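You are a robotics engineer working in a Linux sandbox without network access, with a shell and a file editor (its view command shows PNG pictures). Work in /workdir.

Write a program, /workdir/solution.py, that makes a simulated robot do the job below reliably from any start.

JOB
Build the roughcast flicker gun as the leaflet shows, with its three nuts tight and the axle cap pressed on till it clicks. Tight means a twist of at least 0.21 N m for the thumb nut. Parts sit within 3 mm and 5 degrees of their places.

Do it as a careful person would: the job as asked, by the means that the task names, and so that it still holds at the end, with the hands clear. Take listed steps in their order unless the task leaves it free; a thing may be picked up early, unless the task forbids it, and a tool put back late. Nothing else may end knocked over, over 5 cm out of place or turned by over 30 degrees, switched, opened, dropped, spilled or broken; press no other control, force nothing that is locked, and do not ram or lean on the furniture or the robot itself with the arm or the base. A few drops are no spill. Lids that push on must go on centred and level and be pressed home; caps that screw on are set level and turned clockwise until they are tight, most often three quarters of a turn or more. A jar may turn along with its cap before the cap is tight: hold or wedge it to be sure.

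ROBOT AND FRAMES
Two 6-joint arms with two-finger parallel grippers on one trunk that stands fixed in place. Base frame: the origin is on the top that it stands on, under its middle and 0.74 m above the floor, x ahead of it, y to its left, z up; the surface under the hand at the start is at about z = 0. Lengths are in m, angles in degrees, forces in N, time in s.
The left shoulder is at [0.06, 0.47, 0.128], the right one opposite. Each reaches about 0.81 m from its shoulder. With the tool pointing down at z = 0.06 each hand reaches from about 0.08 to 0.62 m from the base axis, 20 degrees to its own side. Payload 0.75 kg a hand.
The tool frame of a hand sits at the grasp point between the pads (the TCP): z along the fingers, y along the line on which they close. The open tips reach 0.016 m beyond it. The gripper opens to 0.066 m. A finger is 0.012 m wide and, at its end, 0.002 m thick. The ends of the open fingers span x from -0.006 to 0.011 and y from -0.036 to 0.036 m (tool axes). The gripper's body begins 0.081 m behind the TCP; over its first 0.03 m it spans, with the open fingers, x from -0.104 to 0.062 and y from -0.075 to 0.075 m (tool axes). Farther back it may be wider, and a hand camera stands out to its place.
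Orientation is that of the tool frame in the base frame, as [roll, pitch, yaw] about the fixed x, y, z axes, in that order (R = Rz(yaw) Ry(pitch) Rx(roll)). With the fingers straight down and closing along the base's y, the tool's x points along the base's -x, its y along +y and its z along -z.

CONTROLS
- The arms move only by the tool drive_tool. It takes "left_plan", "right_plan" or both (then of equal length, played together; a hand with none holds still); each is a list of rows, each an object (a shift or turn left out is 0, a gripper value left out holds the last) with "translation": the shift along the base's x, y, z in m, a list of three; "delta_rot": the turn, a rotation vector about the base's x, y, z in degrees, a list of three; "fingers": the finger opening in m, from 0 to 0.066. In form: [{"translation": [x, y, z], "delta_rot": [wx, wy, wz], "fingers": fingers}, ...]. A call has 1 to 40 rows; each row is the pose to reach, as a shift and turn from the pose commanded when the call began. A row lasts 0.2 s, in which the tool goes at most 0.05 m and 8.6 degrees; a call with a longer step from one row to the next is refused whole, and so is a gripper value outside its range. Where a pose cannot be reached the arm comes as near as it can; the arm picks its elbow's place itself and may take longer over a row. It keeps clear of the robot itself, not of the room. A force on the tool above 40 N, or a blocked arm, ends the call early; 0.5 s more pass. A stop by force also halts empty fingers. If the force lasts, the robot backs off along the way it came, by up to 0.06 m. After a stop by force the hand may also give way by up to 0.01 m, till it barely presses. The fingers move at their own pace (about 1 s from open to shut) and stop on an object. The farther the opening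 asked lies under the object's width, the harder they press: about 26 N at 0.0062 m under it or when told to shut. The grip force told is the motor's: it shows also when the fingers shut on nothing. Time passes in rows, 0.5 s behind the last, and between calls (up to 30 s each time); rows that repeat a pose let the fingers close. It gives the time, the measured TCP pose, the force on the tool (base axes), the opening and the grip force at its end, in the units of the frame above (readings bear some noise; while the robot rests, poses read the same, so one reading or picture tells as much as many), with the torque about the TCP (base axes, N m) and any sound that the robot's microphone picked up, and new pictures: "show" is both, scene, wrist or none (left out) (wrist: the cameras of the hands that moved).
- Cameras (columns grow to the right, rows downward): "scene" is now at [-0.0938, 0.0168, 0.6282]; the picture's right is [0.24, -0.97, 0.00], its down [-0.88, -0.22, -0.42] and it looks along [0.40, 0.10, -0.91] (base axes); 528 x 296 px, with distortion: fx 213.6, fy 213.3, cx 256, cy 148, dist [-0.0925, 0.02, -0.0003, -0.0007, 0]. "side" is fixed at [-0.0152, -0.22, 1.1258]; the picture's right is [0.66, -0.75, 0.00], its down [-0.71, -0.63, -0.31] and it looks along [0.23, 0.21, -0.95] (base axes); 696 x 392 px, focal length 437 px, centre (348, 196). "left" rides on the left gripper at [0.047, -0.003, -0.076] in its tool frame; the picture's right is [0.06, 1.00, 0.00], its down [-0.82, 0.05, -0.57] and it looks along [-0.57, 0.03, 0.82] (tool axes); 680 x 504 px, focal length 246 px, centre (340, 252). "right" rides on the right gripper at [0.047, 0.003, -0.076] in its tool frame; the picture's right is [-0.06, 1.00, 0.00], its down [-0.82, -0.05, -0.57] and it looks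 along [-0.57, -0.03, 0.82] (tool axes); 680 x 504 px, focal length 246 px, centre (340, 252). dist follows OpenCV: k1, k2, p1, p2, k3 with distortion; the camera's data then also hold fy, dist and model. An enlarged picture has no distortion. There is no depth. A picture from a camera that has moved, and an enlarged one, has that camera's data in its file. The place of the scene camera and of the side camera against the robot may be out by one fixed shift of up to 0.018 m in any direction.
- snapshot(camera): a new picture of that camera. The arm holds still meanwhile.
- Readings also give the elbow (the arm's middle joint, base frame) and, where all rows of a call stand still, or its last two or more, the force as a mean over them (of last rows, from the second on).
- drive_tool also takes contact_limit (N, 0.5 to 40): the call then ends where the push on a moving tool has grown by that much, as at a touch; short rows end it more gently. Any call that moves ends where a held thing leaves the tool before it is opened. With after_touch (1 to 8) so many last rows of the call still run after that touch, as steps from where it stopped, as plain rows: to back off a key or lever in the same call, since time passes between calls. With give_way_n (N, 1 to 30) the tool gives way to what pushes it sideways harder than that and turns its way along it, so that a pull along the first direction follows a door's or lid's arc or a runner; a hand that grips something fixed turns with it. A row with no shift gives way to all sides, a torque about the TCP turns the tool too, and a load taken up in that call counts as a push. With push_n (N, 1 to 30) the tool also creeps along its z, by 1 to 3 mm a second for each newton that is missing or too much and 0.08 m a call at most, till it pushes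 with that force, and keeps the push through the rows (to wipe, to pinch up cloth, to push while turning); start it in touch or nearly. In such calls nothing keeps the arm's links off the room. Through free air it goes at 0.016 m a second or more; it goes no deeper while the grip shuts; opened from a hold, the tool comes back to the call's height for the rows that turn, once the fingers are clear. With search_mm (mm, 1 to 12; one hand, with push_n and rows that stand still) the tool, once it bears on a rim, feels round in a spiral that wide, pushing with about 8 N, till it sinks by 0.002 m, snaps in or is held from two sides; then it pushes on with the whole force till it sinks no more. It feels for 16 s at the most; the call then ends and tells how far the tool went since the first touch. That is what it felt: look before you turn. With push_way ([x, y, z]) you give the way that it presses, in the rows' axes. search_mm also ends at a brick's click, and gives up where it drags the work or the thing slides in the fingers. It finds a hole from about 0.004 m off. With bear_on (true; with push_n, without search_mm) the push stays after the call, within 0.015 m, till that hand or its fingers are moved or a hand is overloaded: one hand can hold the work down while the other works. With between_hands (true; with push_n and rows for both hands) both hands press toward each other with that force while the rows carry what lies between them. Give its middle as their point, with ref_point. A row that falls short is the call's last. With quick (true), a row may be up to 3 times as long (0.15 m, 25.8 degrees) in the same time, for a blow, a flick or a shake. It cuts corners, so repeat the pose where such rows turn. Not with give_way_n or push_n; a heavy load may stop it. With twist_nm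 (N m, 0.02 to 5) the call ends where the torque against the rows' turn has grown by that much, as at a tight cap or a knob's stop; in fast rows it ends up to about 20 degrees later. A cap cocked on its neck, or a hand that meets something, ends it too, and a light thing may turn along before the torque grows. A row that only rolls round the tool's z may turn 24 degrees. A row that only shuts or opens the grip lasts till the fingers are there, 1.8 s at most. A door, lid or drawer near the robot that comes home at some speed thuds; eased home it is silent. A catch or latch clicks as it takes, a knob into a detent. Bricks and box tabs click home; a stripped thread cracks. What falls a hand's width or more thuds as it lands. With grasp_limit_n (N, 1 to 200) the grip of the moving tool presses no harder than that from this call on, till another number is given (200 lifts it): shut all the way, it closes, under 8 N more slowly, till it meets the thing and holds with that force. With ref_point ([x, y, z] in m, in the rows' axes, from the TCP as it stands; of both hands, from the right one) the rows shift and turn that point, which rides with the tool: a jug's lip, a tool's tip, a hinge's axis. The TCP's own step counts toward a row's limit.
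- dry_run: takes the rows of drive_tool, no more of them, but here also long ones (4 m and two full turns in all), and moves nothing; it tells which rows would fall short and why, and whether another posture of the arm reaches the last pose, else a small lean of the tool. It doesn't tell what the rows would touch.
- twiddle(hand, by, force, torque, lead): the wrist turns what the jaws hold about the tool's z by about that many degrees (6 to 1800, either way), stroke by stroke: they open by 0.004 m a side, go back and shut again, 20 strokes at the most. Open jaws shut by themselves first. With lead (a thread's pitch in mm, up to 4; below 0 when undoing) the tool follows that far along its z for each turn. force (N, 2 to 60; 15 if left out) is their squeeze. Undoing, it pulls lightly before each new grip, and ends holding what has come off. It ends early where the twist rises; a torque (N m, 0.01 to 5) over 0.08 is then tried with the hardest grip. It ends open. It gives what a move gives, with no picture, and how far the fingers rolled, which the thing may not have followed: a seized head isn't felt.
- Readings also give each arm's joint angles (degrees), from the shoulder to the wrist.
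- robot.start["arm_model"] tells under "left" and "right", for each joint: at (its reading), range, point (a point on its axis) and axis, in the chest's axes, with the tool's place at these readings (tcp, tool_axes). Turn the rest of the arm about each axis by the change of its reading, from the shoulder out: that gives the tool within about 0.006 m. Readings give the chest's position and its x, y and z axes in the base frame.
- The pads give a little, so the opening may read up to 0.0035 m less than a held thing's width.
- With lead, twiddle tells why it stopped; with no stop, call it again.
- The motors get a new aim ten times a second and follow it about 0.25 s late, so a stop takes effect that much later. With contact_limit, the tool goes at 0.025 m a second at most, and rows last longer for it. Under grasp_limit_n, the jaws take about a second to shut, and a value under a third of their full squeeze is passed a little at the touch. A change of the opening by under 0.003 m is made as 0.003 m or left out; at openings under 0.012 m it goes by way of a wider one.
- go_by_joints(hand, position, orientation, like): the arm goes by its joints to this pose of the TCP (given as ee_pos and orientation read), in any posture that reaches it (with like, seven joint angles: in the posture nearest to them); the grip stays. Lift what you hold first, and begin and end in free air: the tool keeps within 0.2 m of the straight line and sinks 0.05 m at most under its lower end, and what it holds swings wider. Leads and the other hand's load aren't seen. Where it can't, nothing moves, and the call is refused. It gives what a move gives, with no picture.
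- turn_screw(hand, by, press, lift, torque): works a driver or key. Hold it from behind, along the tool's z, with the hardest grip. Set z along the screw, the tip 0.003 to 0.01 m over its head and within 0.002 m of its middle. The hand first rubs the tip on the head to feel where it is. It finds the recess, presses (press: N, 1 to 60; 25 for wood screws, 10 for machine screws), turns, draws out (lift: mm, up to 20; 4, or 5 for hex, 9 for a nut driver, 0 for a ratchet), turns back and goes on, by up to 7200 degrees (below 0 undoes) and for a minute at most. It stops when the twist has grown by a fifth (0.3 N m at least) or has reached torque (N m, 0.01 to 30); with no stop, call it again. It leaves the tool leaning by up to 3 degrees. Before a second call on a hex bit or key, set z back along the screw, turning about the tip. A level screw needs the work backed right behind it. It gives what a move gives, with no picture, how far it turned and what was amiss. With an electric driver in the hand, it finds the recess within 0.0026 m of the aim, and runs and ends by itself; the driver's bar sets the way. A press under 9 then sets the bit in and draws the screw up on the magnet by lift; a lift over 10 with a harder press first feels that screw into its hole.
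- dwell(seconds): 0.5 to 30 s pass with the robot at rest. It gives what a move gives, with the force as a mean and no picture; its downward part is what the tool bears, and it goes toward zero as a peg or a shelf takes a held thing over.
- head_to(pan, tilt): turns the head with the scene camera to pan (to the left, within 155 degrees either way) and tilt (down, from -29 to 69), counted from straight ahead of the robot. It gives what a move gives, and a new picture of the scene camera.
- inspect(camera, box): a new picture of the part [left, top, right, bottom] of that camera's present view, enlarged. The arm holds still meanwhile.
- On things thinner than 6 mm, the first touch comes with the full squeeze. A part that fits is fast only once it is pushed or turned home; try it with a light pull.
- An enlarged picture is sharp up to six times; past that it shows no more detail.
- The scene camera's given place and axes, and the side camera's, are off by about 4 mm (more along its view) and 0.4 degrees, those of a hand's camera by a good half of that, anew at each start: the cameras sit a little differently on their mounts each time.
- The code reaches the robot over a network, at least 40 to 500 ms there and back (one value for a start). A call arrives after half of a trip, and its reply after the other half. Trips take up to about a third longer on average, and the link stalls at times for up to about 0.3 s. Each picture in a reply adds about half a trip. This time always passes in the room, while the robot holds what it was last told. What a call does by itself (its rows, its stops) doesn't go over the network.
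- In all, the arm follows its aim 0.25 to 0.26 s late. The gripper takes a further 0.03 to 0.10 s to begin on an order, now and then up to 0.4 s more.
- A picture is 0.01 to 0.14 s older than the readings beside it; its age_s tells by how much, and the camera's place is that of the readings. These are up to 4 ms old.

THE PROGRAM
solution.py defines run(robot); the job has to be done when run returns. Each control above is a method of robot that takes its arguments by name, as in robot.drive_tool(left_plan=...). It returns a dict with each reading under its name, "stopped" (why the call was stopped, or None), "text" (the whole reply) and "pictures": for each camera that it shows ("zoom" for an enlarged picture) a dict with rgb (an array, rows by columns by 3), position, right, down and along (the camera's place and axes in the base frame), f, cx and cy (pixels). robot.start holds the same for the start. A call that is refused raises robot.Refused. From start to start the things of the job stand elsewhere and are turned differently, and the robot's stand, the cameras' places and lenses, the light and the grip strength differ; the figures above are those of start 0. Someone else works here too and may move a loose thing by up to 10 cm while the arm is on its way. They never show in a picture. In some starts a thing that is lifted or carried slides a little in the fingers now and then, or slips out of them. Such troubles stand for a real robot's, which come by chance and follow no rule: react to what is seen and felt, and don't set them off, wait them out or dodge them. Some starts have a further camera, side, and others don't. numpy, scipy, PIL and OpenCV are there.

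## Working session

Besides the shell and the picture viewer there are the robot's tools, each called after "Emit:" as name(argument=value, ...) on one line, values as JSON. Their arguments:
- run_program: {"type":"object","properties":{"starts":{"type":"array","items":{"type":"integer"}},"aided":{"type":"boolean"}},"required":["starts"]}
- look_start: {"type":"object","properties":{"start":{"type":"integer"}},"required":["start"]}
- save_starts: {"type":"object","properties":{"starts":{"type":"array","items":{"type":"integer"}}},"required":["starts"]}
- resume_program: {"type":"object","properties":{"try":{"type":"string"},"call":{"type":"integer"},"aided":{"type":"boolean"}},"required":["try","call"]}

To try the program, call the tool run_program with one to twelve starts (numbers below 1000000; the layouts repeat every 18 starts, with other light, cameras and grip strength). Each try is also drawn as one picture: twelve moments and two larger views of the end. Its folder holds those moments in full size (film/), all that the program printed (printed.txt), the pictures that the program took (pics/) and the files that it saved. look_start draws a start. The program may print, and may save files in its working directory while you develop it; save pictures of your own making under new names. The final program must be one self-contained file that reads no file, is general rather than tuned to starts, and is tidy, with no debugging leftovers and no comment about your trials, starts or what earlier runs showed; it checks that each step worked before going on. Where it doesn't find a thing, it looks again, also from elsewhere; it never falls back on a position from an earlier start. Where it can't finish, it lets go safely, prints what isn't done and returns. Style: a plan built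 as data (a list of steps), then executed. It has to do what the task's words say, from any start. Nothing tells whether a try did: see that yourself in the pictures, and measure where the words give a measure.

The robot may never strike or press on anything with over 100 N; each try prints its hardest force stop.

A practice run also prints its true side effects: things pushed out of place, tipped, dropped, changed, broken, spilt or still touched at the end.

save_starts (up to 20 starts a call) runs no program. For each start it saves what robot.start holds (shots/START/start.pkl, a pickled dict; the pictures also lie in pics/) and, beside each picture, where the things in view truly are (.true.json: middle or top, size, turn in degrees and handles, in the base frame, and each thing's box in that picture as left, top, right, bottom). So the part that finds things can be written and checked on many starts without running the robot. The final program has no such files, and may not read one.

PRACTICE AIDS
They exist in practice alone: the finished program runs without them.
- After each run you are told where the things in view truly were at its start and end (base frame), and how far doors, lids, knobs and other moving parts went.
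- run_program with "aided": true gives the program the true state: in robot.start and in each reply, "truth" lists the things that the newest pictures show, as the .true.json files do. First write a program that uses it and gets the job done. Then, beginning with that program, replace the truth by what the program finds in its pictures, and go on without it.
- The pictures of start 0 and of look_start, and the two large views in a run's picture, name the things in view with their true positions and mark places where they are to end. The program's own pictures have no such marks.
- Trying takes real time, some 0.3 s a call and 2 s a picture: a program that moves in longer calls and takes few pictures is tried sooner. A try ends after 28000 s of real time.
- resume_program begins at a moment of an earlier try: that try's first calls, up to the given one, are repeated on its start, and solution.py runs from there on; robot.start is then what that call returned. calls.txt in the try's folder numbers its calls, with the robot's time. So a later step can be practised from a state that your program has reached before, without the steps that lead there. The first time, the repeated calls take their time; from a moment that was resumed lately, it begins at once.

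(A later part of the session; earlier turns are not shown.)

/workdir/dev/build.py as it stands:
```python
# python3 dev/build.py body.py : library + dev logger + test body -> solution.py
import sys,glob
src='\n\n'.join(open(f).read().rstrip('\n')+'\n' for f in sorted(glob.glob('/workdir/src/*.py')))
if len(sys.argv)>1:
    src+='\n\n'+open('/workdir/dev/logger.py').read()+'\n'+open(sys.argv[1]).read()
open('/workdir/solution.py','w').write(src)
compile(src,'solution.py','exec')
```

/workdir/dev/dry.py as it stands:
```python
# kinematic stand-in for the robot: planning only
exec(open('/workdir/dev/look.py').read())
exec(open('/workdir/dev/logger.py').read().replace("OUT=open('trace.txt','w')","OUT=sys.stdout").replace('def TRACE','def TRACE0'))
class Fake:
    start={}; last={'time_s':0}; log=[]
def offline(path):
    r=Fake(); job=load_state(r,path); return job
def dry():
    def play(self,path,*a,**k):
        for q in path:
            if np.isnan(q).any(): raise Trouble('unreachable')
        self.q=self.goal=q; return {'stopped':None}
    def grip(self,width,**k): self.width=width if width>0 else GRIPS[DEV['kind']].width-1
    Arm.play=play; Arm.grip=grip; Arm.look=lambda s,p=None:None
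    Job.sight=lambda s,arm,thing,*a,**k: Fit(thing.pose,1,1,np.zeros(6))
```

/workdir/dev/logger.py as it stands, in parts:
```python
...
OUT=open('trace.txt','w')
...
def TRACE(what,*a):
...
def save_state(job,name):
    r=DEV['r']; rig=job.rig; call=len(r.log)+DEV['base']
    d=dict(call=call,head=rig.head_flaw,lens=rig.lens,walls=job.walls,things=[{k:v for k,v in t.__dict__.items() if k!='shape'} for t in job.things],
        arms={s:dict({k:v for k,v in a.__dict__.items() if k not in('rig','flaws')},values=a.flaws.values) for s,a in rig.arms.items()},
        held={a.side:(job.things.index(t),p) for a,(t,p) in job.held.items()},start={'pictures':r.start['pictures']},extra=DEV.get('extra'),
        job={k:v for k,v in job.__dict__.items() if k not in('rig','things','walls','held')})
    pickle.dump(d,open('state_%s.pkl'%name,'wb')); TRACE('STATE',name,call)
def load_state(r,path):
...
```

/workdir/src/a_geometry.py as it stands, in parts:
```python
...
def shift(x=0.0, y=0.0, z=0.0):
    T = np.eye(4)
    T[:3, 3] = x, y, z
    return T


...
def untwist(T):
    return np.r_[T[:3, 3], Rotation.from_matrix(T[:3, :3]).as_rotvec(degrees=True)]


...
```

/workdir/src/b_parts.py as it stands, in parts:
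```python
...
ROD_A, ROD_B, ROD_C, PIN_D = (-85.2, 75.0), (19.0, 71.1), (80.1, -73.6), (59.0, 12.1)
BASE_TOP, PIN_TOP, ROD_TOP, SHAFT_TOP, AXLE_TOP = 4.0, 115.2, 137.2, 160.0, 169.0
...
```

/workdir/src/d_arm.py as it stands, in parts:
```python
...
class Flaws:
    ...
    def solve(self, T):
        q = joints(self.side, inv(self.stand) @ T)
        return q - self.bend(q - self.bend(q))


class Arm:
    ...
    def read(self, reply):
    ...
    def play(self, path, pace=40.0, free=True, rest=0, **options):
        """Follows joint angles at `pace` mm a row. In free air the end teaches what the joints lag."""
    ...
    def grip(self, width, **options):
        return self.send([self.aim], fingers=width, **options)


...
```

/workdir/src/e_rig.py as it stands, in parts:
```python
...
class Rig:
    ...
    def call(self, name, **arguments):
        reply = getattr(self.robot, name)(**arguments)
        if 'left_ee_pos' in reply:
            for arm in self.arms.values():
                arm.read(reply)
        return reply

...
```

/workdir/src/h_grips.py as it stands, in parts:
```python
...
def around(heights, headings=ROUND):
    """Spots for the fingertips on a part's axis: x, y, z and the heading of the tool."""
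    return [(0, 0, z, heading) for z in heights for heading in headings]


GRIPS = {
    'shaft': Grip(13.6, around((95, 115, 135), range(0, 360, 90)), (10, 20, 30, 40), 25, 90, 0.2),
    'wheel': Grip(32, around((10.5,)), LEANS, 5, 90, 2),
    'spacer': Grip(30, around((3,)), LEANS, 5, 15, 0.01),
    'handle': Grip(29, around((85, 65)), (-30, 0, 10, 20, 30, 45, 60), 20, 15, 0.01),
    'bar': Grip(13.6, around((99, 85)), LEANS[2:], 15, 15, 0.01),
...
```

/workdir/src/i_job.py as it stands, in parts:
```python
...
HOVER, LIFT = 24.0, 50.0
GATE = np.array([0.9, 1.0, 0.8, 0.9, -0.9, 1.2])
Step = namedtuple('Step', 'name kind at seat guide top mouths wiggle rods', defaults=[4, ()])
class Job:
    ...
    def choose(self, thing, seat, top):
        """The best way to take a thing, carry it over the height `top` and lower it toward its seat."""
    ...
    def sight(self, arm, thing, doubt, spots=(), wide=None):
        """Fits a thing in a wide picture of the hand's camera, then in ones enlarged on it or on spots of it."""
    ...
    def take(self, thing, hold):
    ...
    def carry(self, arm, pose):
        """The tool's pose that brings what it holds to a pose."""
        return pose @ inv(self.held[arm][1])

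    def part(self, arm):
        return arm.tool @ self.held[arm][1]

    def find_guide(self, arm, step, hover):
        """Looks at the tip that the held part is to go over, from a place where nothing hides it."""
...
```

```bash
cd /workdir; cat runs/016_start5/trace.txt | cut -c1-170
```

```text
115 176s == first spacer (right (0 0 3 60) (0 0 3 120) 30 18.00 2.90 0.00 0.70) 2.64
120 189s sight#1 spacer <426.8 -357.2 -0.2 y70.0 t0.1> d [ 1.7 -2.3 -0.2  0.1  0.1  0. ] sc 0.82 seen 1.00 sp [0.06 0.09 0.11]
122 193s at grip [ 0.89 -0.96 -1.02  0.02  0.08  0.11]
123 194s shut 28.70 [ 0.78 -0.61  0.45 -0.08 -0.01 -0.06]
126 196s sight#2 spacer <427.1 -356.5 49.6 y69.8 t0.4> d [1.  0.4 0.  0.1 0.1 0. ] sc 0.85 seen 1.00 sp [0.04 0.06 0.05]
126 196s in hand 28.70 [ 0.98  0.4   0.01  0.11  0.08 -0.  ]
129 203s sight#3 spacer <352.5 38.8 189.7 y-24.4 t0.6> d [-0.1 -0.2 -0.1 -0.1  0.1  0. ] sc 0.73 seen 1.00 sp [0.05 0.07 0.05]
129 203s in hand 28.70 [-0.11 -0.21 -0.21 -0.11  0.06  0.  ]
130 203s sight#4 shaft <355.8 38.2 3.7 y-173.5 t0.2> d [ 0.3 -0.2 -0.7 -0.2  0.   1.2] sc 0.67 seen 0.57 sp [0.18 0.09 0.24]
132 207s above [-0.01 -0.38  3.23 -0.26  0.2  -0.16]
133 208s peck [-1.11  0.67 -6.51 -0.11  0.23  0.31] [0.3 1.4 2.9]
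134 214s down [ 0.16 -0.55 16.79 -0.21  0.2  -0.02] [1.5 0.3 3.2] None
138 218s sight#5 spacer <355.4 37.3 25.8 y-22.5 t0.3> d [ 0.2 -0.5  1.1  0.2 -0.1  1. ] sc 0.76 seen 0.40 sp [0.06 0.09 0.24]
138 218s STATE s2 138
138 218s == second wheel (left (0 0 10.50 30) (0 0 10.50 30) 10 30.00 0.50 0.00 1.20) 2.29
143 232s sight#6 wheel <98.2 266.1 0.2 y-1.0 t0.2> d [ 1.2  0.1  0.2  0.1 -0.2  0. ] sc 0.78 seen 1.16 sp [0.14 0.1  0.29]
145 235s at grip [ 0.45 -0.13 -0.03  0.12  0.17 -0.36]
146 237s shut 30.20 [ 0.07 -0.37  0.34  0.1   0.27 -0.46]
149 238s sight#7 wheel <99.2 265.3 51.5 y-1.2 t0.4> d [ 0.6 -0.2 -0.7  0.2 -0.2  0.3] sc 0.69 seen 1.02 sp [0.16 0.11 0.23]
149 238s in hand 30.20 [ 0.57 -0.1  -0.7   0.24 -0.18  0.26]
152 246s sight#8 wheel <356.4 18.4 188.0 y-83.0 t0.7> d [-0.1 -0.1 -0.2  0.1  0.3  0.1] sc 0.70 seen 1.01 sp [0.16 0.11 0.23]
152 246s in hand 30.20 [-0.12 -0.09 -0.16  0.06  0.3   0.12]
153 246s sight#9 shaft <356.3 37.9 3.3 y-175.2 t0.1> d [-0.5  0.4 -0.4  0.2 -0.1 -1.7] sc 0.50 seen 0.43 sp [0.11 0.1  0.41]
155 250s above [-0.98  0.02 -0.94 -0.21  0.57  0.04]
156 251s peck [ -0.51   0.34 -10.25  -0.12   0.62  -0.02] [ 5.8 -7.   1.7]
157 256s down [-0.34  0.38 30.58  0.12 -0.04  0.1 ] [-1.1  0.6  9.5] None
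161 259s sight#10 wheel <355.7 38.3 37.4 y-85.4 t0.3> d [-0.2 -0.4  1.1  0.1 -0.3 -0.1] sc 0.63 seen 0.62 sp [0.14 0.1  0.67]
161 259s STATE s3 161
161 259s == second spacer (right (0 0 3 180) (0 0 3 150) 20 18.00 1.90 0.00 0.70) 0.57
166 272s sight#11 spacer <82.4 -261.2 0.5 y-97.0 t0.1> d [-0.1  2.4  0.5  0.   0.1  0. ] sc 0.86 seen 1.01 sp [0.08 0.02 0.11]
168 275s at grip [-1.36 -0.03 -0.81  0.25 -0.32 -0.01]
169 276s shut 28.70 [-0.87 -0.55  0.03 -0.07 -0.24  0.38]
172 278s sight#12 spacer <82.0 -260.8 53.5 y-96.4 t0.4> d [ 0.1  0.6  0.  -0.   0.1  0. ] sc 0.85 seen 1.01 sp [0.06 0.02 0.06]
172 278s in hand 28.70 [ 0.13  0.56 -0.14 -0.07  0.12 -0.01]
175 286s sight#13 spacer <356.4 38.2 187.9 y-115.1 t0.4> d [ 0. -0. -0. -0. -0.  0.] sc 0.82 seen 1.00 sp [0.06 0.02 0.06]
175 286s in hand 28.70 [ 0.02  0.   -0.05 -0.   -0.02 -0.  ]
176 286s sight#14 shaft <355.5 38.2 3.3 y-175.7 t0.1> d [ 0.8 -0.4  0.  -0.  -0.1 -0.4] sc 0.64 seen 0.49 sp [0.09 0.14 0.25]
178 290s above [-0.58  1.14 -1.37 -0.03 -0.72 -0.05]
179 292s peck [-0.18  0.66 -2.97 -0.03  0.28 -0.25] [3.4 4.8 1.6]
180 294s peck [ 0.6  -0.54 -8.77 -0.01  0.    0.51] [1.8 2.3 2. ]
181 298s down [ 0.92 -0.2  12.86 -0.09 -0.32 -0.28] [1.8 0.7 2.3] None
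185 302s sight#15 spacer <355.3 38.3 56.0 y-118.0 t0.2> d [ 0.1 -0.1  1.7 -0.1  0.1 -2.3] sc 0.72 seen 0.67 sp [0.08 0.02 0.28]
185 302s STATE s4 185
185 302s == third wheel (left (0 0 10.50 15) (0 0 10.50 15) 20 0.00 1.10 0.00 0.00) 0.59
190 319s sight#16 wheel <240.8 -144.3 0.9 y-98.8 t0.2> d [-1.1  2.6  0.9  0.2 -0.2  0.2] sc 0.70 seen 0.97 sp [0.22 0.1  0.3 ]
192 323s at grip [-0.9  -5.    1.35  0.4   0.01  0.49]
193 324s shut 30.70 [-2.97 -3.27  1.47  0.15 -0.71  0.46]
196 326s sight#17 wheel <235.7 -138.8 34.8 y-98.6 t2.6> d [ 0.7 -3.2  0.4 -0.3  0.4  0.2] sc 0.69 seen 1.08 sp [0.22 0.09 0.19]
196 326s in hand 30.70 [ 0.66 -3.27  0.14 -0.31  0.38  0.2 ]
199 333s sight#18 wheel <355.1 17.6 191.0 y-86.0 t0.4> d [-0.   0.1  0.1  0.3  0.1 -0.1] sc 0.76 seen 1.12 sp [0.21 0.08 0.18]
199 333s in hand 30.70 [-0.05  0.08  0.02  0.3   0.14 -0.11]
200 333s sight#19 shaft <355.8 38.7 3.3 y-175.3 t0.2> d [-0.3 -0.6 -0.  -0.2 -0.   0.3] sc 0.63 seen 0.41 sp [0.06 0.11 0.29]
202 337s above [-0.9   0.36  5.47  0.25  0.12 -0.01]
203 338s peck [-0.2   0.37 -5.12  0.27  0.02 -0.08] [-0.5 -1.6  1. ]
204 342s down [-0.04  0.76  1.45 -0.24 -0.05  0.03] [-1.3  1.   4.5] None
208 346s sight#20 wheel <356.4 37.7 67.6 y-85.4 t0.2> d [ 0.6  0.5  1.4  0.2 -0.1 -0. ] sc 0.71 seen 0.69 sp [0.13 0.07 0.37]
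208 346s STATE s5 208
208 346s == third spacer (right (0 0 3 135) (0 0 3 150) 20 0.00 2.00 0.00 0.00) 0.27
213 356s sight#21 spacer <344.3 -470.7 0.0 y-41.0 t0.1> d [ 1.5  1.7  0.  -0.1  0.   0. ] sc 0.85 seen 1.00 sp [0.05 0.06 0.11]
215 360s at grip [ 0.74 -0.07  0.68 -0.08  0.11 -0.  ]
216 361s shut 28.10 [ 0.53  0.2   1.29 -0.04  0.12 -0.19]
219 363s sight#22 spacer <351.1 -471.4 53.8 y-40.8 t0.8> d [-0.   0.   0.   0.1  0.1 -0. ] sc 0.77 seen 0.98 sp [0.05 0.06 0.07]
219 363s in hand 28.10 [-0.13 -0.07 -0.09  0.08  0.08  0.  ]
222 371s sight#23 spacer <354.4 39.5 190.2 y-70.4 t0.2> d [ 0.  -0.  -0.1  0.1  0.  -0. ] sc 0.80 seen 0.98 sp [0.04 0.05 0.06]
222 371s in hand 28.10 [ 0.04 -0.03 -0.1   0.06  0.02  0.  ]
223 371s sight#24 shaft <355.6 38.0 3.1 y-175.8 t0.1> d [ 0.3  0.7 -0.2  0.3 -0.  -0.5] sc 0.62 seen 0.39 sp [0.09 0.13 0.24]
225 374s above [ 0.35  0.13  3.78 -0.35  0.1  -0.18]
226 376s peck [ 0.48 -0.03 -9.84 -0.64 -0.04 -0.23] [4.5 8.1 2.9]
227 381s down [-0.44  0.21  1.01  0.06  0.37 -0.68] [ 1.8  1.7 10.6] None
231 385s sight#25 spacer <355.5 39.2 85.6 y-71.3 t0.2> d [-0.8  0.1  1.6  0.1  0.1 -0.5] sc 0.70 seen 0.66 sp [0.06 0.06 0.22]
231 385s STATE s6 231
231 385s == fourth wheel (right (0 0 10.50 150) (0 0 10.50 150) 20 0.00 2.50 0.00 0.00) 0.23
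235 401s sight#26 wheel <266.7 -285.3 0.1 y-90.4 t0.1> d [-0.7  2.7  0.1  0.   0.1  0.6] sc 0.68 seen 1.08 sp [0.19 0.14 0.3 ]
237 405s at grip [-1.23 -0.03 -0.63 -0.13 -0.06 -0.04]
238 406s shut 30.20 [-0.99  0.13 -0.29 -0.12 -0.06 -0.32]
241 408s sight#27 wheel <267.8 -285.6 50.9 y-90.2 t0.1> d [ 0.2 -0.2 -0.2 -0.2  0.   0.7] sc 0.67 seen 0.91 sp [0.18 0.12 0.19]
241 408s in hand 30.20 [ 0.33 -0.36 -0.34 -0.23  0.01  0.72]
244 428s sight#28 wheel <354.3 39.5 187.4 y-86.2 t0.5> d [ 0.1  0.   0.1  0.  -0.1 -0.4] sc 0.68 seen 0.95 sp [0.19 0.14 0.2 ]
244 428s in hand 30.20 [ 0.06  0.01  0.02  0.01 -0.09 -0.45]
245 428s sight#29 shaft <356.4 37.8 3.1 y158.5 t0.3> d [ -0.8   0.3  -0.    0.1   0.3 -25.7] sc 0.39 seen 0.27 sp [0.14 0.29 0.56]
247 433s above [-0.01 -0.23 -0.38 -0.23 -0.62  0.08]
248 434s peck [-0.2   0.27 -0.4  -0.07  0.44  0.03] [2.8 4.8 9.6]
249 436s peck [-0.1  -0.21 -0.56  0.09  0.72  0.5 ] [3.6 5.3 9.9]
251 439s above [-0.02 -0.22 -0.43 -0.47 -0.47  0.17]
252 440s peck [-0.23 -0.03 -0.5   0.16  0.66  0.17] [4.8 6.  9. ]
253 443s peck [ 0.12 -0.18 -0.5   0.21  0.74  0.06] [-0.5 -3.   2. ]
255 446s above [ 0.01 -0.52 -1.06  0.32 -0.61  0.  ]
256 447s peck [-0.19 -0.64 -1.03  0.09  0.35  0.16] [4.2 5.4 9.1]
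257 449s peck [-0.07 -0.53 -1.07  0.08  0.71  0.39] [ 0.  -0.9  4.4]
262 453s sight#30 wheel <354.6 39.0 190.4 y-111.6 t1.2> d [ 0.2 -0.2  0.1 -0.5 -0.7 -0.2] sc 0.65 seen 0.97 sp [0.19 0.13 0.19]
262 453s in hand 30.20 [ 0.24 -0.18  0.06 -0.54 -0.73 -0.2 ]
263 453s sight#31 shaft <354.5 38.2 2.7 y157.8 t0.1> d [ 1.8  0.3 -0.3 -0.1 -0.2 -0.8] sc 0.40 seen 0.28 sp [0.12 0.19 0.4 ]
265 456s above [ 0.07 -1.84  0.87 -0.18 -0.48  0.03]
266 458s peck [-0.96 -1.79  0.98 -0.1   0.63  0.13] [4.1 7.5 7.1]
267 460s peck [-0.48 -1.58  0.92  0.06  0.91  0.59] [2.1 4.  4.8]
269 463s above [-0.45 -0.25  0.59 -0.35 -0.38 -0.2 ]
270 464s peck [-0.48  0.88 -0.33 -0.    0.8  -0.2 ] [4.9 8.3 6.4]
271 466s peck [-0.49  0.7  -0.41  0.27  0.9   0.41] [3.2 2.7 4.4]
273 469s above [-0.07 -0.59  1.45  0.04 -0.48  0.06]
274 470s peck [-0.51  0.61 -0.34  0.16  0.72  0.13] [4.1 7.7 7.4]
275 473s peck [-0.46  0.86 -0.5   0.14  0.86  0.35] [1.7 1.8 4.4]
280 476s sight#32 wheel <400.8 11.3 182.4 y-112.0 t0.7> d [ 0.  -0.1 -0.  -0.2  0.1  0.6] sc 0.65 seen 0.94 sp [0.18 0.13 0.18]
280 476s in hand 30.20 [ 0.01 -0.06 -0.01 -0.23  0.12  0.64]
281 476s sight#33 shaft <354.7 38.2 3.2 y177.5 t0.2> d [-0.1 -0.1  0.5  0.1 -0.2 19.8] sc 0.60 seen 0.31 sp [0.04 0.23 0.38]
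283 481s above [ 1.35  0.88  4.24 -0.39 -0.28  0.01]
284 482s peck [  0.58  -0.23 -10.07  -0.59  -0.4   -0.15] [5.9 9.  2. ]
285 486s down [-0.69  0.08  0.87 -0.03  0.2  -0.23] [ 1.   1.6 10.5] None
289 490s sight#34 wheel <354.9 38.6 97.2 y-93.6 t0.1> d [ 0.1  0.   1.  -0.1  0.1 -1.1] sc 0.61 seen 0.57 sp [0.13 0.1  0.34]
289 490s STATE s7 289
289 490s == handle (left (0 0 65 135) (0 0 65 45) 20 0.00 0.00 0.00 0.00) 0.41
294 501s sight#35 handle <301.6 353.9 0.2 y-158.0 t0.1> d [-0.9 -0.6  0.2 -0.   0.1  0. ] sc 0.77 seen 0.98 sp [0.11 0.1  0.2 ]
296 505s at grip [-0.59  0.99 -0.92 -0.01 -0.38 -0.36]
297 506s shut 29.90 [-0.46  1.75 -0.55  0.08 -0.37 -0.65]
300 508s sight#36 handle <300.7 354.6 49.7 y-158.4 t0.7> d [-0.5 -0.5 -0.5  0.4 -0.7  0. ] sc 0.72 seen 1.00 sp [0.11 0.11 0.1 ]
300 508s in hand 29.90 [-0.62 -0.48 -0.47  0.36 -0.68  0.  ]
303 514s sight#37 handle <438.1 118.7 157.4 y-175.5 t0.8> d [ 0.  -0.  -0.1 -0.2 -0.2  0. ] sc 0.69 seen 0.99 sp [0.12 0.11 0.1 ]
303 514s in hand 29.90 [ 0.04 -0.05 -0.24 -0.25 -0.22  0.01]
304 514s sight#38 frame <355.8 38.1 0.2 y-85.1 t0.0> d [-0.1  0.1  0.2 -0.  -0.   0.1] sc 0.78 seen 0.45 sp [0.11 0.12 0.44]
306 518s above [-0.03 -0.35  3.91 -0.02 -0.03  0.21]
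307 519s peck [-0.43 -0.07 -6.39 -0.02 -0.03  0.14] [ 0.3 -0.7  1.7]
308 525s down [-0.76  0.63 -0.06  0.25 -0.2   0.74] [-0.5 -0.3  6.5] None
312 528s sight#39 handle <423.7 128.9 4.7 y-175.4 t0.1> d [-0.4  0.5  0.5  0.   0.1 -0.3] sc 0.70 seen 0.91 sp [0.08 0.08 0.3 ]
312 528s STATE s8 312
312 528s == flicker bar (left (0 0 99 90) (0 0 99 15) 30 12.00 0.80 0.00 0.50) 0.58
316 535s sight#40 bar <380.9 460.8 13.7 y-90.0 t0.1> d [-0.8  0.9 -0.3  0.1  0.  -0. ] sc 0.90 seen 0.89 sp [0.03 0.35 0.35]
318 539s at grip [-0.61  1.71 -0.32 -0.09 -0.03 -0.35]
319 540s shut 12.80 [-0.51  2.22  0.21 -0.34 -0.03 -0.78]
322 542s sight#41 bar <380.9 460.7 64.6 y-90.5 t0.9> d [-1.1  1.1  0.3  0.4 -0.6  0. ] sc 0.87 seen 0.96 sp [0.03 0.27 0.26]
322 542s in hand 12.80 [-1.12  0.92  0.18  0.37 -0.62  0.  ]
325 550s sight#42 bar <381.7 -3.8 154.8 y-160.0 t0.1> d [-0.1 -0.2  0.4  0.2  0.1 -0. ] sc 0.77 seen 0.97 sp [0.03 0.28 0.27]
325 550s in hand 12.80 [-0.13 -0.26  0.42  0.23  0.08  0.  ]
326 550s sight#43 frame <355.9 38.2 0.3 y-85.1 t0.0> d [-0.1  0.1  0.1  0.1  0.  -0. ] sc 0.84 seen 0.25 sp [0.2  0.05 0.44]
328 554s above [-0.38 -0.34 -1.99 -0.6  -0.31  0.23]
329 555s peck [ -0.27  -0.26 -17.29  -0.79  -0.21  -0.18] [ 5.9 -8.8  1. ]
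330 560s down [-0.61  0.15 10.83  0.21 -0.08 -0.02] [-1.6 -1.1  1.9] None
334 562s sight#44 bar <372.9 -18.7 4.7 y-159.8 t0.2> d [-0.2 -0.8  0.4 -0.2 -0.1  0.3] sc 0.68 seen 0.79 sp [0.05 0.36 0.4 ]
334 562s STATE s9 334
334 562s == hood (right (-54.15 -37.91 93 485) (-54.15 -37.91 93 125) 45 0.00 9.20 0.00 0.00) 0.17
339 573s sight#45 hood <415.6 -149.6 -0.8 y-89.5 t0.1> d [-1.   2.6 -0.8 -0.  -0.1 -0.5] sc 0.63 seen 0.62 sp [0.24 0.32 0.19]
341 577s at grip [-4.34  1.57 -0.3  -0.27 -0.5  -0.  ]
342 578s shut 4.10 [-5.05  0.95  0.44 -0.17 -0.6  -0.  ]
345 580s sight#46 hood <412.6 -150.4 41.6 y-89.0 t0.3> d [-3.   1.4  0.3  0.8  0.8  0.7] sc 0.62 seen 0.30 sp [0.47 0.58 0.28]
345 580s in hand 3.80 [-2.9   1.34 -0.06  0.8   0.8   0.7 ]
348 590s sight#47 hood <354.7 38.7 186.6 y-84.8 t0.3> d [-1.5  1.7  0.2  0.9  0.8  0.6] sc 0.55 seen 0.31 sp [0.53 0.69 0.3 ]
348 590s in hand 3.80 [-1.5   1.7   0.08  0.85  0.79  0.61]
349 590s sight#48 frame <355.9 38.2 0.3 y-85.1 t0.0> d [0. 0. 0. 0. 0. 0.] sc 0.00 seen 0.00 sp [2. 2. 1.]
351 593s above [ 0.11 -0.96 -3.29 -0.65 -0.82 -0.06]
352 595s peck [ -0.17  -0.52 -16.11  -0.48  -0.75   0.07] [ 2.9 11.4  0.1]
353 601s down [-0.34 -1.56 -0.56 -0.57 -0.03 -0.27] [ 0.4 -1.3 -1.6] stopped in row 26 (right hand): the force on the tool changed by as much as was asked; the commanded 
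356 605s sight#49 hood <355.3 37.9 3.2 y-84.2 t0.2> d [ 0.3 -0.5 -1.  -0.2  0.1  0.9] sc 0.72 seen 0.30 sp [0.32 0.78 0.72]
356 605s STATE s10 356
356 605s == upper plate (left (0 0 9 60) (0 0 9 60) 10 0.00 0.20 0.00 0.00) 0.25
361 615s sight#50 plate <424.8 272.7 0.0 y-89.8 t0.0> d [-1.2  0.8  0.   0.   0.   0.2] sc 0.81 seen 0.82 sp [0.09 0.09 0.12]
363 619s at grip [-1.48 -0.52 -0.55  0.09 -0.39  0.28]
364 620s shut 34.50 [-0.44  0.14  0.48  0.14 -0.18  0.08]
367 622s sight#51 plate <422.2 274.1 42.6 y-96.8 t1.2> d [-0.4 -0.4 -0.   0.2 -0.2 -6.8] sc 0.71 seen 0.63 sp [0.08 0.09 0.1 ]
367 622s in hand 33.10 [-0.39 -0.53 -0.15  0.23 -0.17 -6.78]
370 632s sight#52 plate <355.0 38.1 188.4 y-85.5 t0.8> d [-0.1 -0.1  0.1 -0.1  0.  -0.2] sc 0.72 seen 0.60 sp [0.08 0.09 0.1 ]
370 632s in hand 33.10 [-0.08 -0.06  0.11 -0.11  0.05 -0.15]
373 632s sight#53 frame <355.9 38.2 0.3 y-85.1 t0.0> d [0. 0. 0. 0. 0. 0.] sc 0.00 seen 0.00 sp [2. 2. 1.]
375 636s above [-0.07  0.49  0.18 -0.39  0.52 -0.09]
376 638s peck [ -0.39   0.38 -11.62  -0.44   0.65   0.06] [  5.9 -10.   -0.6]
377 639s above [-0.44  0.29 -0.62 -0.44  0.65  0.09]
378 640s peck [ -0.5    0.46 -11.13  -0.31   0.47   0.11] [ 6.  -9.2 -2.7]
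379 642s down [ 0.35  0.79 -0.14 -0.18  0.07  0.09] [ 0.1 -1.   0.2] stopped in row 4 (left hand): the force on the tool changed by as much as was asked; the commanded po
383 646s sight#54 plate <356.6 38.0 117.3 y-85.1 t0.1> d [ 0.3  0.8 -0.  -0.1  0.   0. ] sc 0.75 seen 0.68 sp [0.1  0.11 0.16]
383 646s STATE s11 383
```

View /workdir/runs/016_start5/film.png

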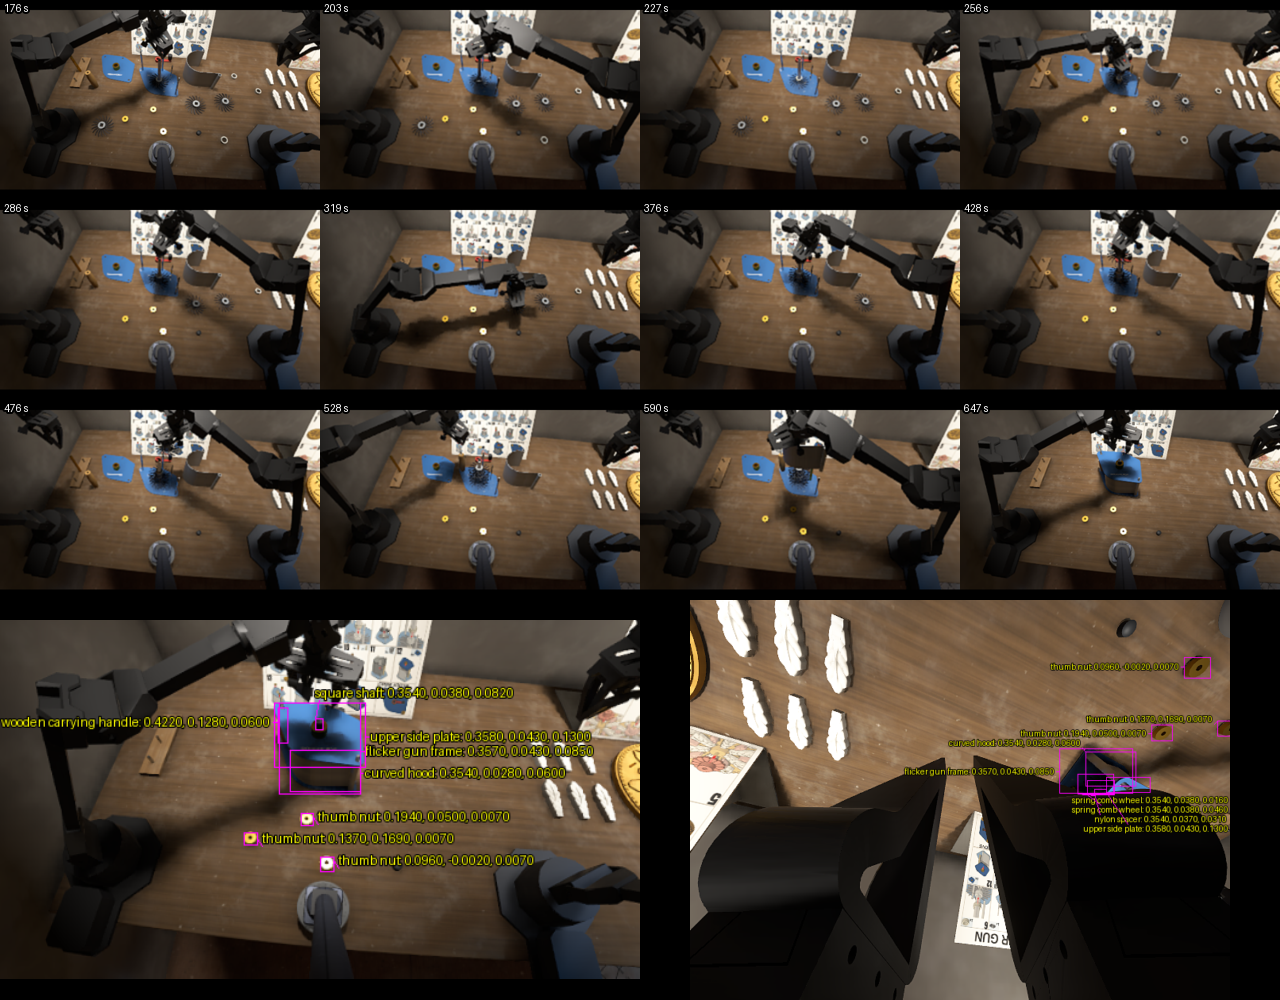

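```bash
cd /workdir; cat > /tmp/body.py <<'E'
def go(r):
    job=load_state(r,'/workdir/runs/016_start5/state_s11.pkl'); arm=job.rig.arms['left']
    nut=[t for t in job.things if t.kind=='nut'][0]
    step=Step('nut A','nut',ROD_A,121,'frame',ROD_TOP,[ROD_TOP])
    GRIPS['nut']=GRIPS['nut']._replace(tilts=(0,))
    hold,cost=job.choose(nut,job.seat(step),step.top); TRACE('==',job.note)
    hold=hold._replace(grip=hold.grip@shift(2.5,0,0))
    job.take(nut,hold)
    job.find_guide(arm, step, job.carry(arm, shift(z=step.top + HOVER - step.seat) @ job.seat(step, hold.spin)))
    seat=job.seat(step,hold.spin); mouth=shift(z=ROD_TOP-121)@seat
    def at(z): return arm.flaws.solve(job.carry(arm, shift(z=z) @ mouth))
    def rep(w,reply=None): TRACE(w,untwist(inv(mouth)@job.part(arm)),arm.force,arm.width,arm.q,reply and reply['text'].split('\n')[0][:400])
    arm.play([at(16)-GATE,at(16),at(12),at(8)]); rep('above')
    save_state(job,'nut_above')
    for z in (3,-1,-4,-7,-10):
        rp=arm.play([at(z)],free=False); rep('z%d'%z,rp)
    job.sight(arm,nut,(1,1,2,1,1,0.01))
    save_state(job,'nut_on')
    for k in range(3):
        rp=job.rig.call('twiddle',hand='left',by=720,force=15,torque=0.3,lead=1.25); rep('tw'); print(rp['text'],file=OUT)
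        job.sight(arm,nut,(1,1,4,1,1,0.01))
E
python3 dev/build.py /tmp/body.py
```

```text
(no output)
```

Emit:
resume_program(try="016_start5", call=383, aided=true)

```text
start 5: the program ran to its end; ended at 646 s after 0 calls; force stops 0; side effects: none; picture: runs/017_start5/film.png
truly, at the start (base frame, m): flicker gun frame middle [0.357, 0.043, 0.085], turned -85.0 degrees; square shaft middle [0.315, 0.46, 0.092], turned -90.0 degrees; spring comb wheel middle [0.226, 0.229, 0.009], turned -88.0 degrees; nylon spacer middle [0.342, -0.471, 0.006], turned -41.0 degrees; spring comb wheel middle [0.097, 0.266, 0.009], turned -1.0 degrees; nylon spacer middle [0.08, -0.261, 0.006], turned -97.0 degrees; spring comb wheel middle [0.238, -0.145, 0.009], turned -99.0 degrees; nylon spacer middle [0.424, -0.358, 0.006], turned 70.0 degrees; spring comb wheel middle [0.264, -0.286, 0.009], turned -91.0 degrees; flicker bar middle [0.38, 0.46, 0.07], turned -90.0 degrees; wooden carrying handle middle [0.301, 0.353, 0.056], turned -158.0 degrees; curved hood middle [0.412, -0.161, 0.056], turned -89.0 degrees; upper side plate middle [0.428, 0.277, 0.013], turned -90.0 degrees; crank middle [0.498, 0.023, 0.025], turned -88.0 degrees; thumb nut middle [0.137, 0.169, 0.007], turned -35.0 degrees; thumb nut middle [0.194, 0.05, 0.007], turned -61.0 degrees
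truly, at the end (base frame, m): flicker gun frame middle [0.357, 0.043, 0.085], turned -85.0 degrees; square shaft middle [0.354, 0.038, 0.082], turned 177.0 degrees; spring comb wheel middle [0.354, 0.038, 0.016], turned -93.0 degrees; nylon spacer middle [0.354, 0.039, 0.091], turned -79.0 degrees; spring comb wheel middle [0.354, 0.038, 0.046], turned -93.0 degrees; nylon spacer middle [0.354, 0.038, 0.061], turned -126.0 degrees; spring comb wheel middle [0.354, 0.037, 0.076], turned -93.0 degrees; nylon spacer middle [0.354, 0.037, 0.031], turned -31.0 degrees; spring comb wheel middle [0.354, 0.038, 0.106], turned -94.0 degrees; flicker bar middle [0.372, -0.02, 0.06], turned -161.0 degrees; wooden carrying handle middle [0.422, 0.128, 0.06], turned -174.0 degrees; curved hood middle [0.354, 0.028, 0.06], turned -85.0 degrees; upper side plate middle [0.358, 0.043, 0.13], turned -85.0 degrees; crank middle [0.498, 0.023, 0.025], turned -88.0 degrees; thumb nut middle [0.137, 0.169, 0.007], turned -35.0 degrees; thumb nut middle [0.194, 0.05, 0.007], turned -61.0 degrees
AttributeError("'NoneType' object has no attribute '_replace'")
wall 1 cpu 2 calls 0
```

```bash
cd /workdir; cat runs/017_start5/trace.txt | cut -c1-420 | grep -v '^right_\|^chest\|^head\|elbow'
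```

```text
383 646s == (left (0 0 9 60) (0 0 9 60) 10 0.00 0.20 0.00 0.00)
Traceback (most recent call last):
  File "solution.py", line 1230, in run
    try: go(r)
         ~~^^^
  File "solution.py", line 1242, in go
    hold=hold._replace(grip=hold.grip@shift(2.5,0,0))
         ^^^^^^^^^^^^^
AttributeError: 'NoneType' object has no attribute '_replace'
383 646s STATE crash 383
```

```bash
cd /workdir; sed -i "s/GRIPS\['nut'\]._replace(tilts=(0,))/GRIPS['nut']._replace(tilts=(0,),spots=around((4.6,)))/" /tmp/body.py; python3 dev/build.py /tmp/body.py; python3 -c "
exec(open('dev/dry.py').read())
job=offline('runs/016_start5/state_s11.pkl')
nut=[t for t in job.things if t.kind=='nut'][0]
step=Step('nut A','nut',ROD_A,121,'frame',ROD_TOP,[ROD_TOP])
GRIPS['nut']=GRIPS['nut']._replace(tilts=(0,),spots=around((4.6,)))
hold,cost=job.choose(nut,job.seat(step),step.top); print(cost,job.note)"
```

```text
0.019516529715732322 ('left', (0, 0, 4.6, 330), (0, 0, 4.6, 45), 0, np.float64(0.0), np.float64(0.0), 0.0, np.float64(0.0))
```

Emit:
resume_program(try="016_start5", call=383, aided=true)

```text
start 5: the program ran to its end; ended at 671 s after 15 calls; force stops 0; side effects: none; picture: runs/018_start5/film.png
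truly, at the start (base frame, m): flicker gun frame middle [0.357, 0.043, 0.085], turned -85.0 degrees; square shaft middle [0.315, 0.46, 0.092], turned -90.0 degrees; spring comb wheel middle [0.226, 0.229, 0.009], turned -88.0 degrees; nylon spacer middle [0.342, -0.471, 0.006], turned -41.0 degrees; spring comb wheel middle [0.097, 0.266, 0.009], turned -1.0 degrees; nylon spacer middle [0.08, -0.261, 0.006], turned -97.0 degrees; spring comb wheel middle [0.238, -0.145, 0.009], turned -99.0 degrees; nylon spacer middle [0.424, -0.358, 0.006], turned 70.0 degrees; spring comb wheel middle [0.264, -0.286, 0.009], turned -91.0 degrees; flicker bar middle [0.38, 0.46, 0.07], turned -90.0 degrees; wooden carrying handle middle [0.301, 0.353, 0.056], turned -158.0 degrees; curved hood middle [0.412, -0.161, 0.056], turned -89.0 degrees; upper side plate middle [0.428, 0.277, 0.013], turned -90.0 degrees; crank middle [0.498, 0.023, 0.025], turned -88.0 degrees; thumb nut middle [0.137, 0.169, 0.007], turned -35.0 degrees; thumb nut middle [0.194, 0.05, 0.007], turned -61.0 degrees
truly, at the end (base frame, m): flicker gun frame middle [0.357, 0.043, 0.085], turned -85.0 degrees; square shaft middle [0.354, 0.038, 0.082], turned 177.0 degrees; spring comb wheel middle [0.354, 0.038, 0.016], turned -93.0 degrees; spring comb wheel middle [0.354, 0.038, 0.046], turned -93.0 degrees; nylon spacer middle [0.354, 0.037, 0.031], turned -31.0 degrees; flicker bar middle [0.372, -0.02, 0.06], turned -161.0 degrees; wooden carrying handle middle [0.422, 0.128, 0.06], turned -174.0 degrees; curved hood middle [0.354, 0.028, 0.06], turned -85.0 degrees; upper side plate middle [0.358, 0.043, 0.13], turned -85.0 degrees; crank middle [0.498, 0.023, 0.025], turned -88.0 degrees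; thumb nut middle [0.425, 0.108, 0.128], turned -17.0 degrees; thumb nut middle [0.194, 0.05, 0.007], turned -61.0 degrees; thumb nut middle [0.096, -0.002, 0.007], turned -148.0 degrees; axle cap middle [0.103, -0.154, 0.008], turned 118.0 degrees; flicker gun leaflet middle [0.626, -0.005, 0.133], turned -90.0 degrees; long plaster leaf middle [0.305, -0.56, 0.01], turned 0.0 degrees
Trouble('the left arm was stopped: stopped in row 2 (left hand): the held thing left the tool; the commanded pose is now the measured one')
wall 18 cpu 5 calls 15
```

```bash
cd /workdir; cat runs/018_start5/trace.txt | cut -c1-420 | grep -v '^right_\|^chest\|^head\|elbow'
```

```text
383 646s == (left (0 0 4.60 330) (0 0 4.60 45) 0 0.00 0.00 0.00 0.00)
387 652s sight#1 nut <138.0 170.2 0.5 y-35.0 t0.0> d [0.1 1.6 0.5 0.  0.  0. ] sc 0.63 seen 1.00 sp [0.07 0.05 0.21]
389 656s at grip [-1.59  2.7  -8.52  0.85 -1.33 -0.78]
390 657s shut 24.90 [-0.72  4.18 -7.51  0.44 -1.05 -0.49]
393 659s sight#2 nut <142.1 170.1 53.7 y-35.0 t3.7> d [ 3.5  2.5 -2.1 -2.  -2.9 -0. ] sc 0.37 seen 0.89 sp [0.1  0.06 0.21]
393 659s in hand 24.90 [ 3.16  2.82 -2.44 -2.   -2.85 -0.1 ]
396 668s sight#3 nut <428.4 107.9 161.5 y-9.6 t0.5> d [ 0.1  0.  -0.1  0.2 -0.1 -0. ] sc 0.49 seen 0.90 sp [0.08 0.06 0.19]
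396 668s in hand 24.90 [ 0.05  0.05 -0.08  0.22 -0.12 -0.  ]
397 668s sight#4 frame <355.7 38.5 0.5 y-85.1 t0.1> d [-0.2 -0.1  0.2  0.1  0.1  0. ] sc 0.75 seen 0.05 sp [0.03 0.09 0.35]
Traceback (most recent call last):
  File "solution.py", line 1230, in run
    try: go(r)
         ~~^^^
  File "solution.py", line 1248, in go
    arm.play([at(16)-GATE,at(16),at(12),at(8)]); rep('above')
    ~~~~~~~~^^^^^^^^^^^^^^^^^^^^^^^^^^^^^^^^^^^
  File "solution.py", line 674, in play
    raise Trouble('the %s arm was stopped: %s' % (self.side, reply['stopped']))
<run_path>.Trouble: the left arm was stopped: stopped in row 2 (left hand): the held thing left the tool; the commanded pose is now the measured one
398 671s STATE crash 398
```

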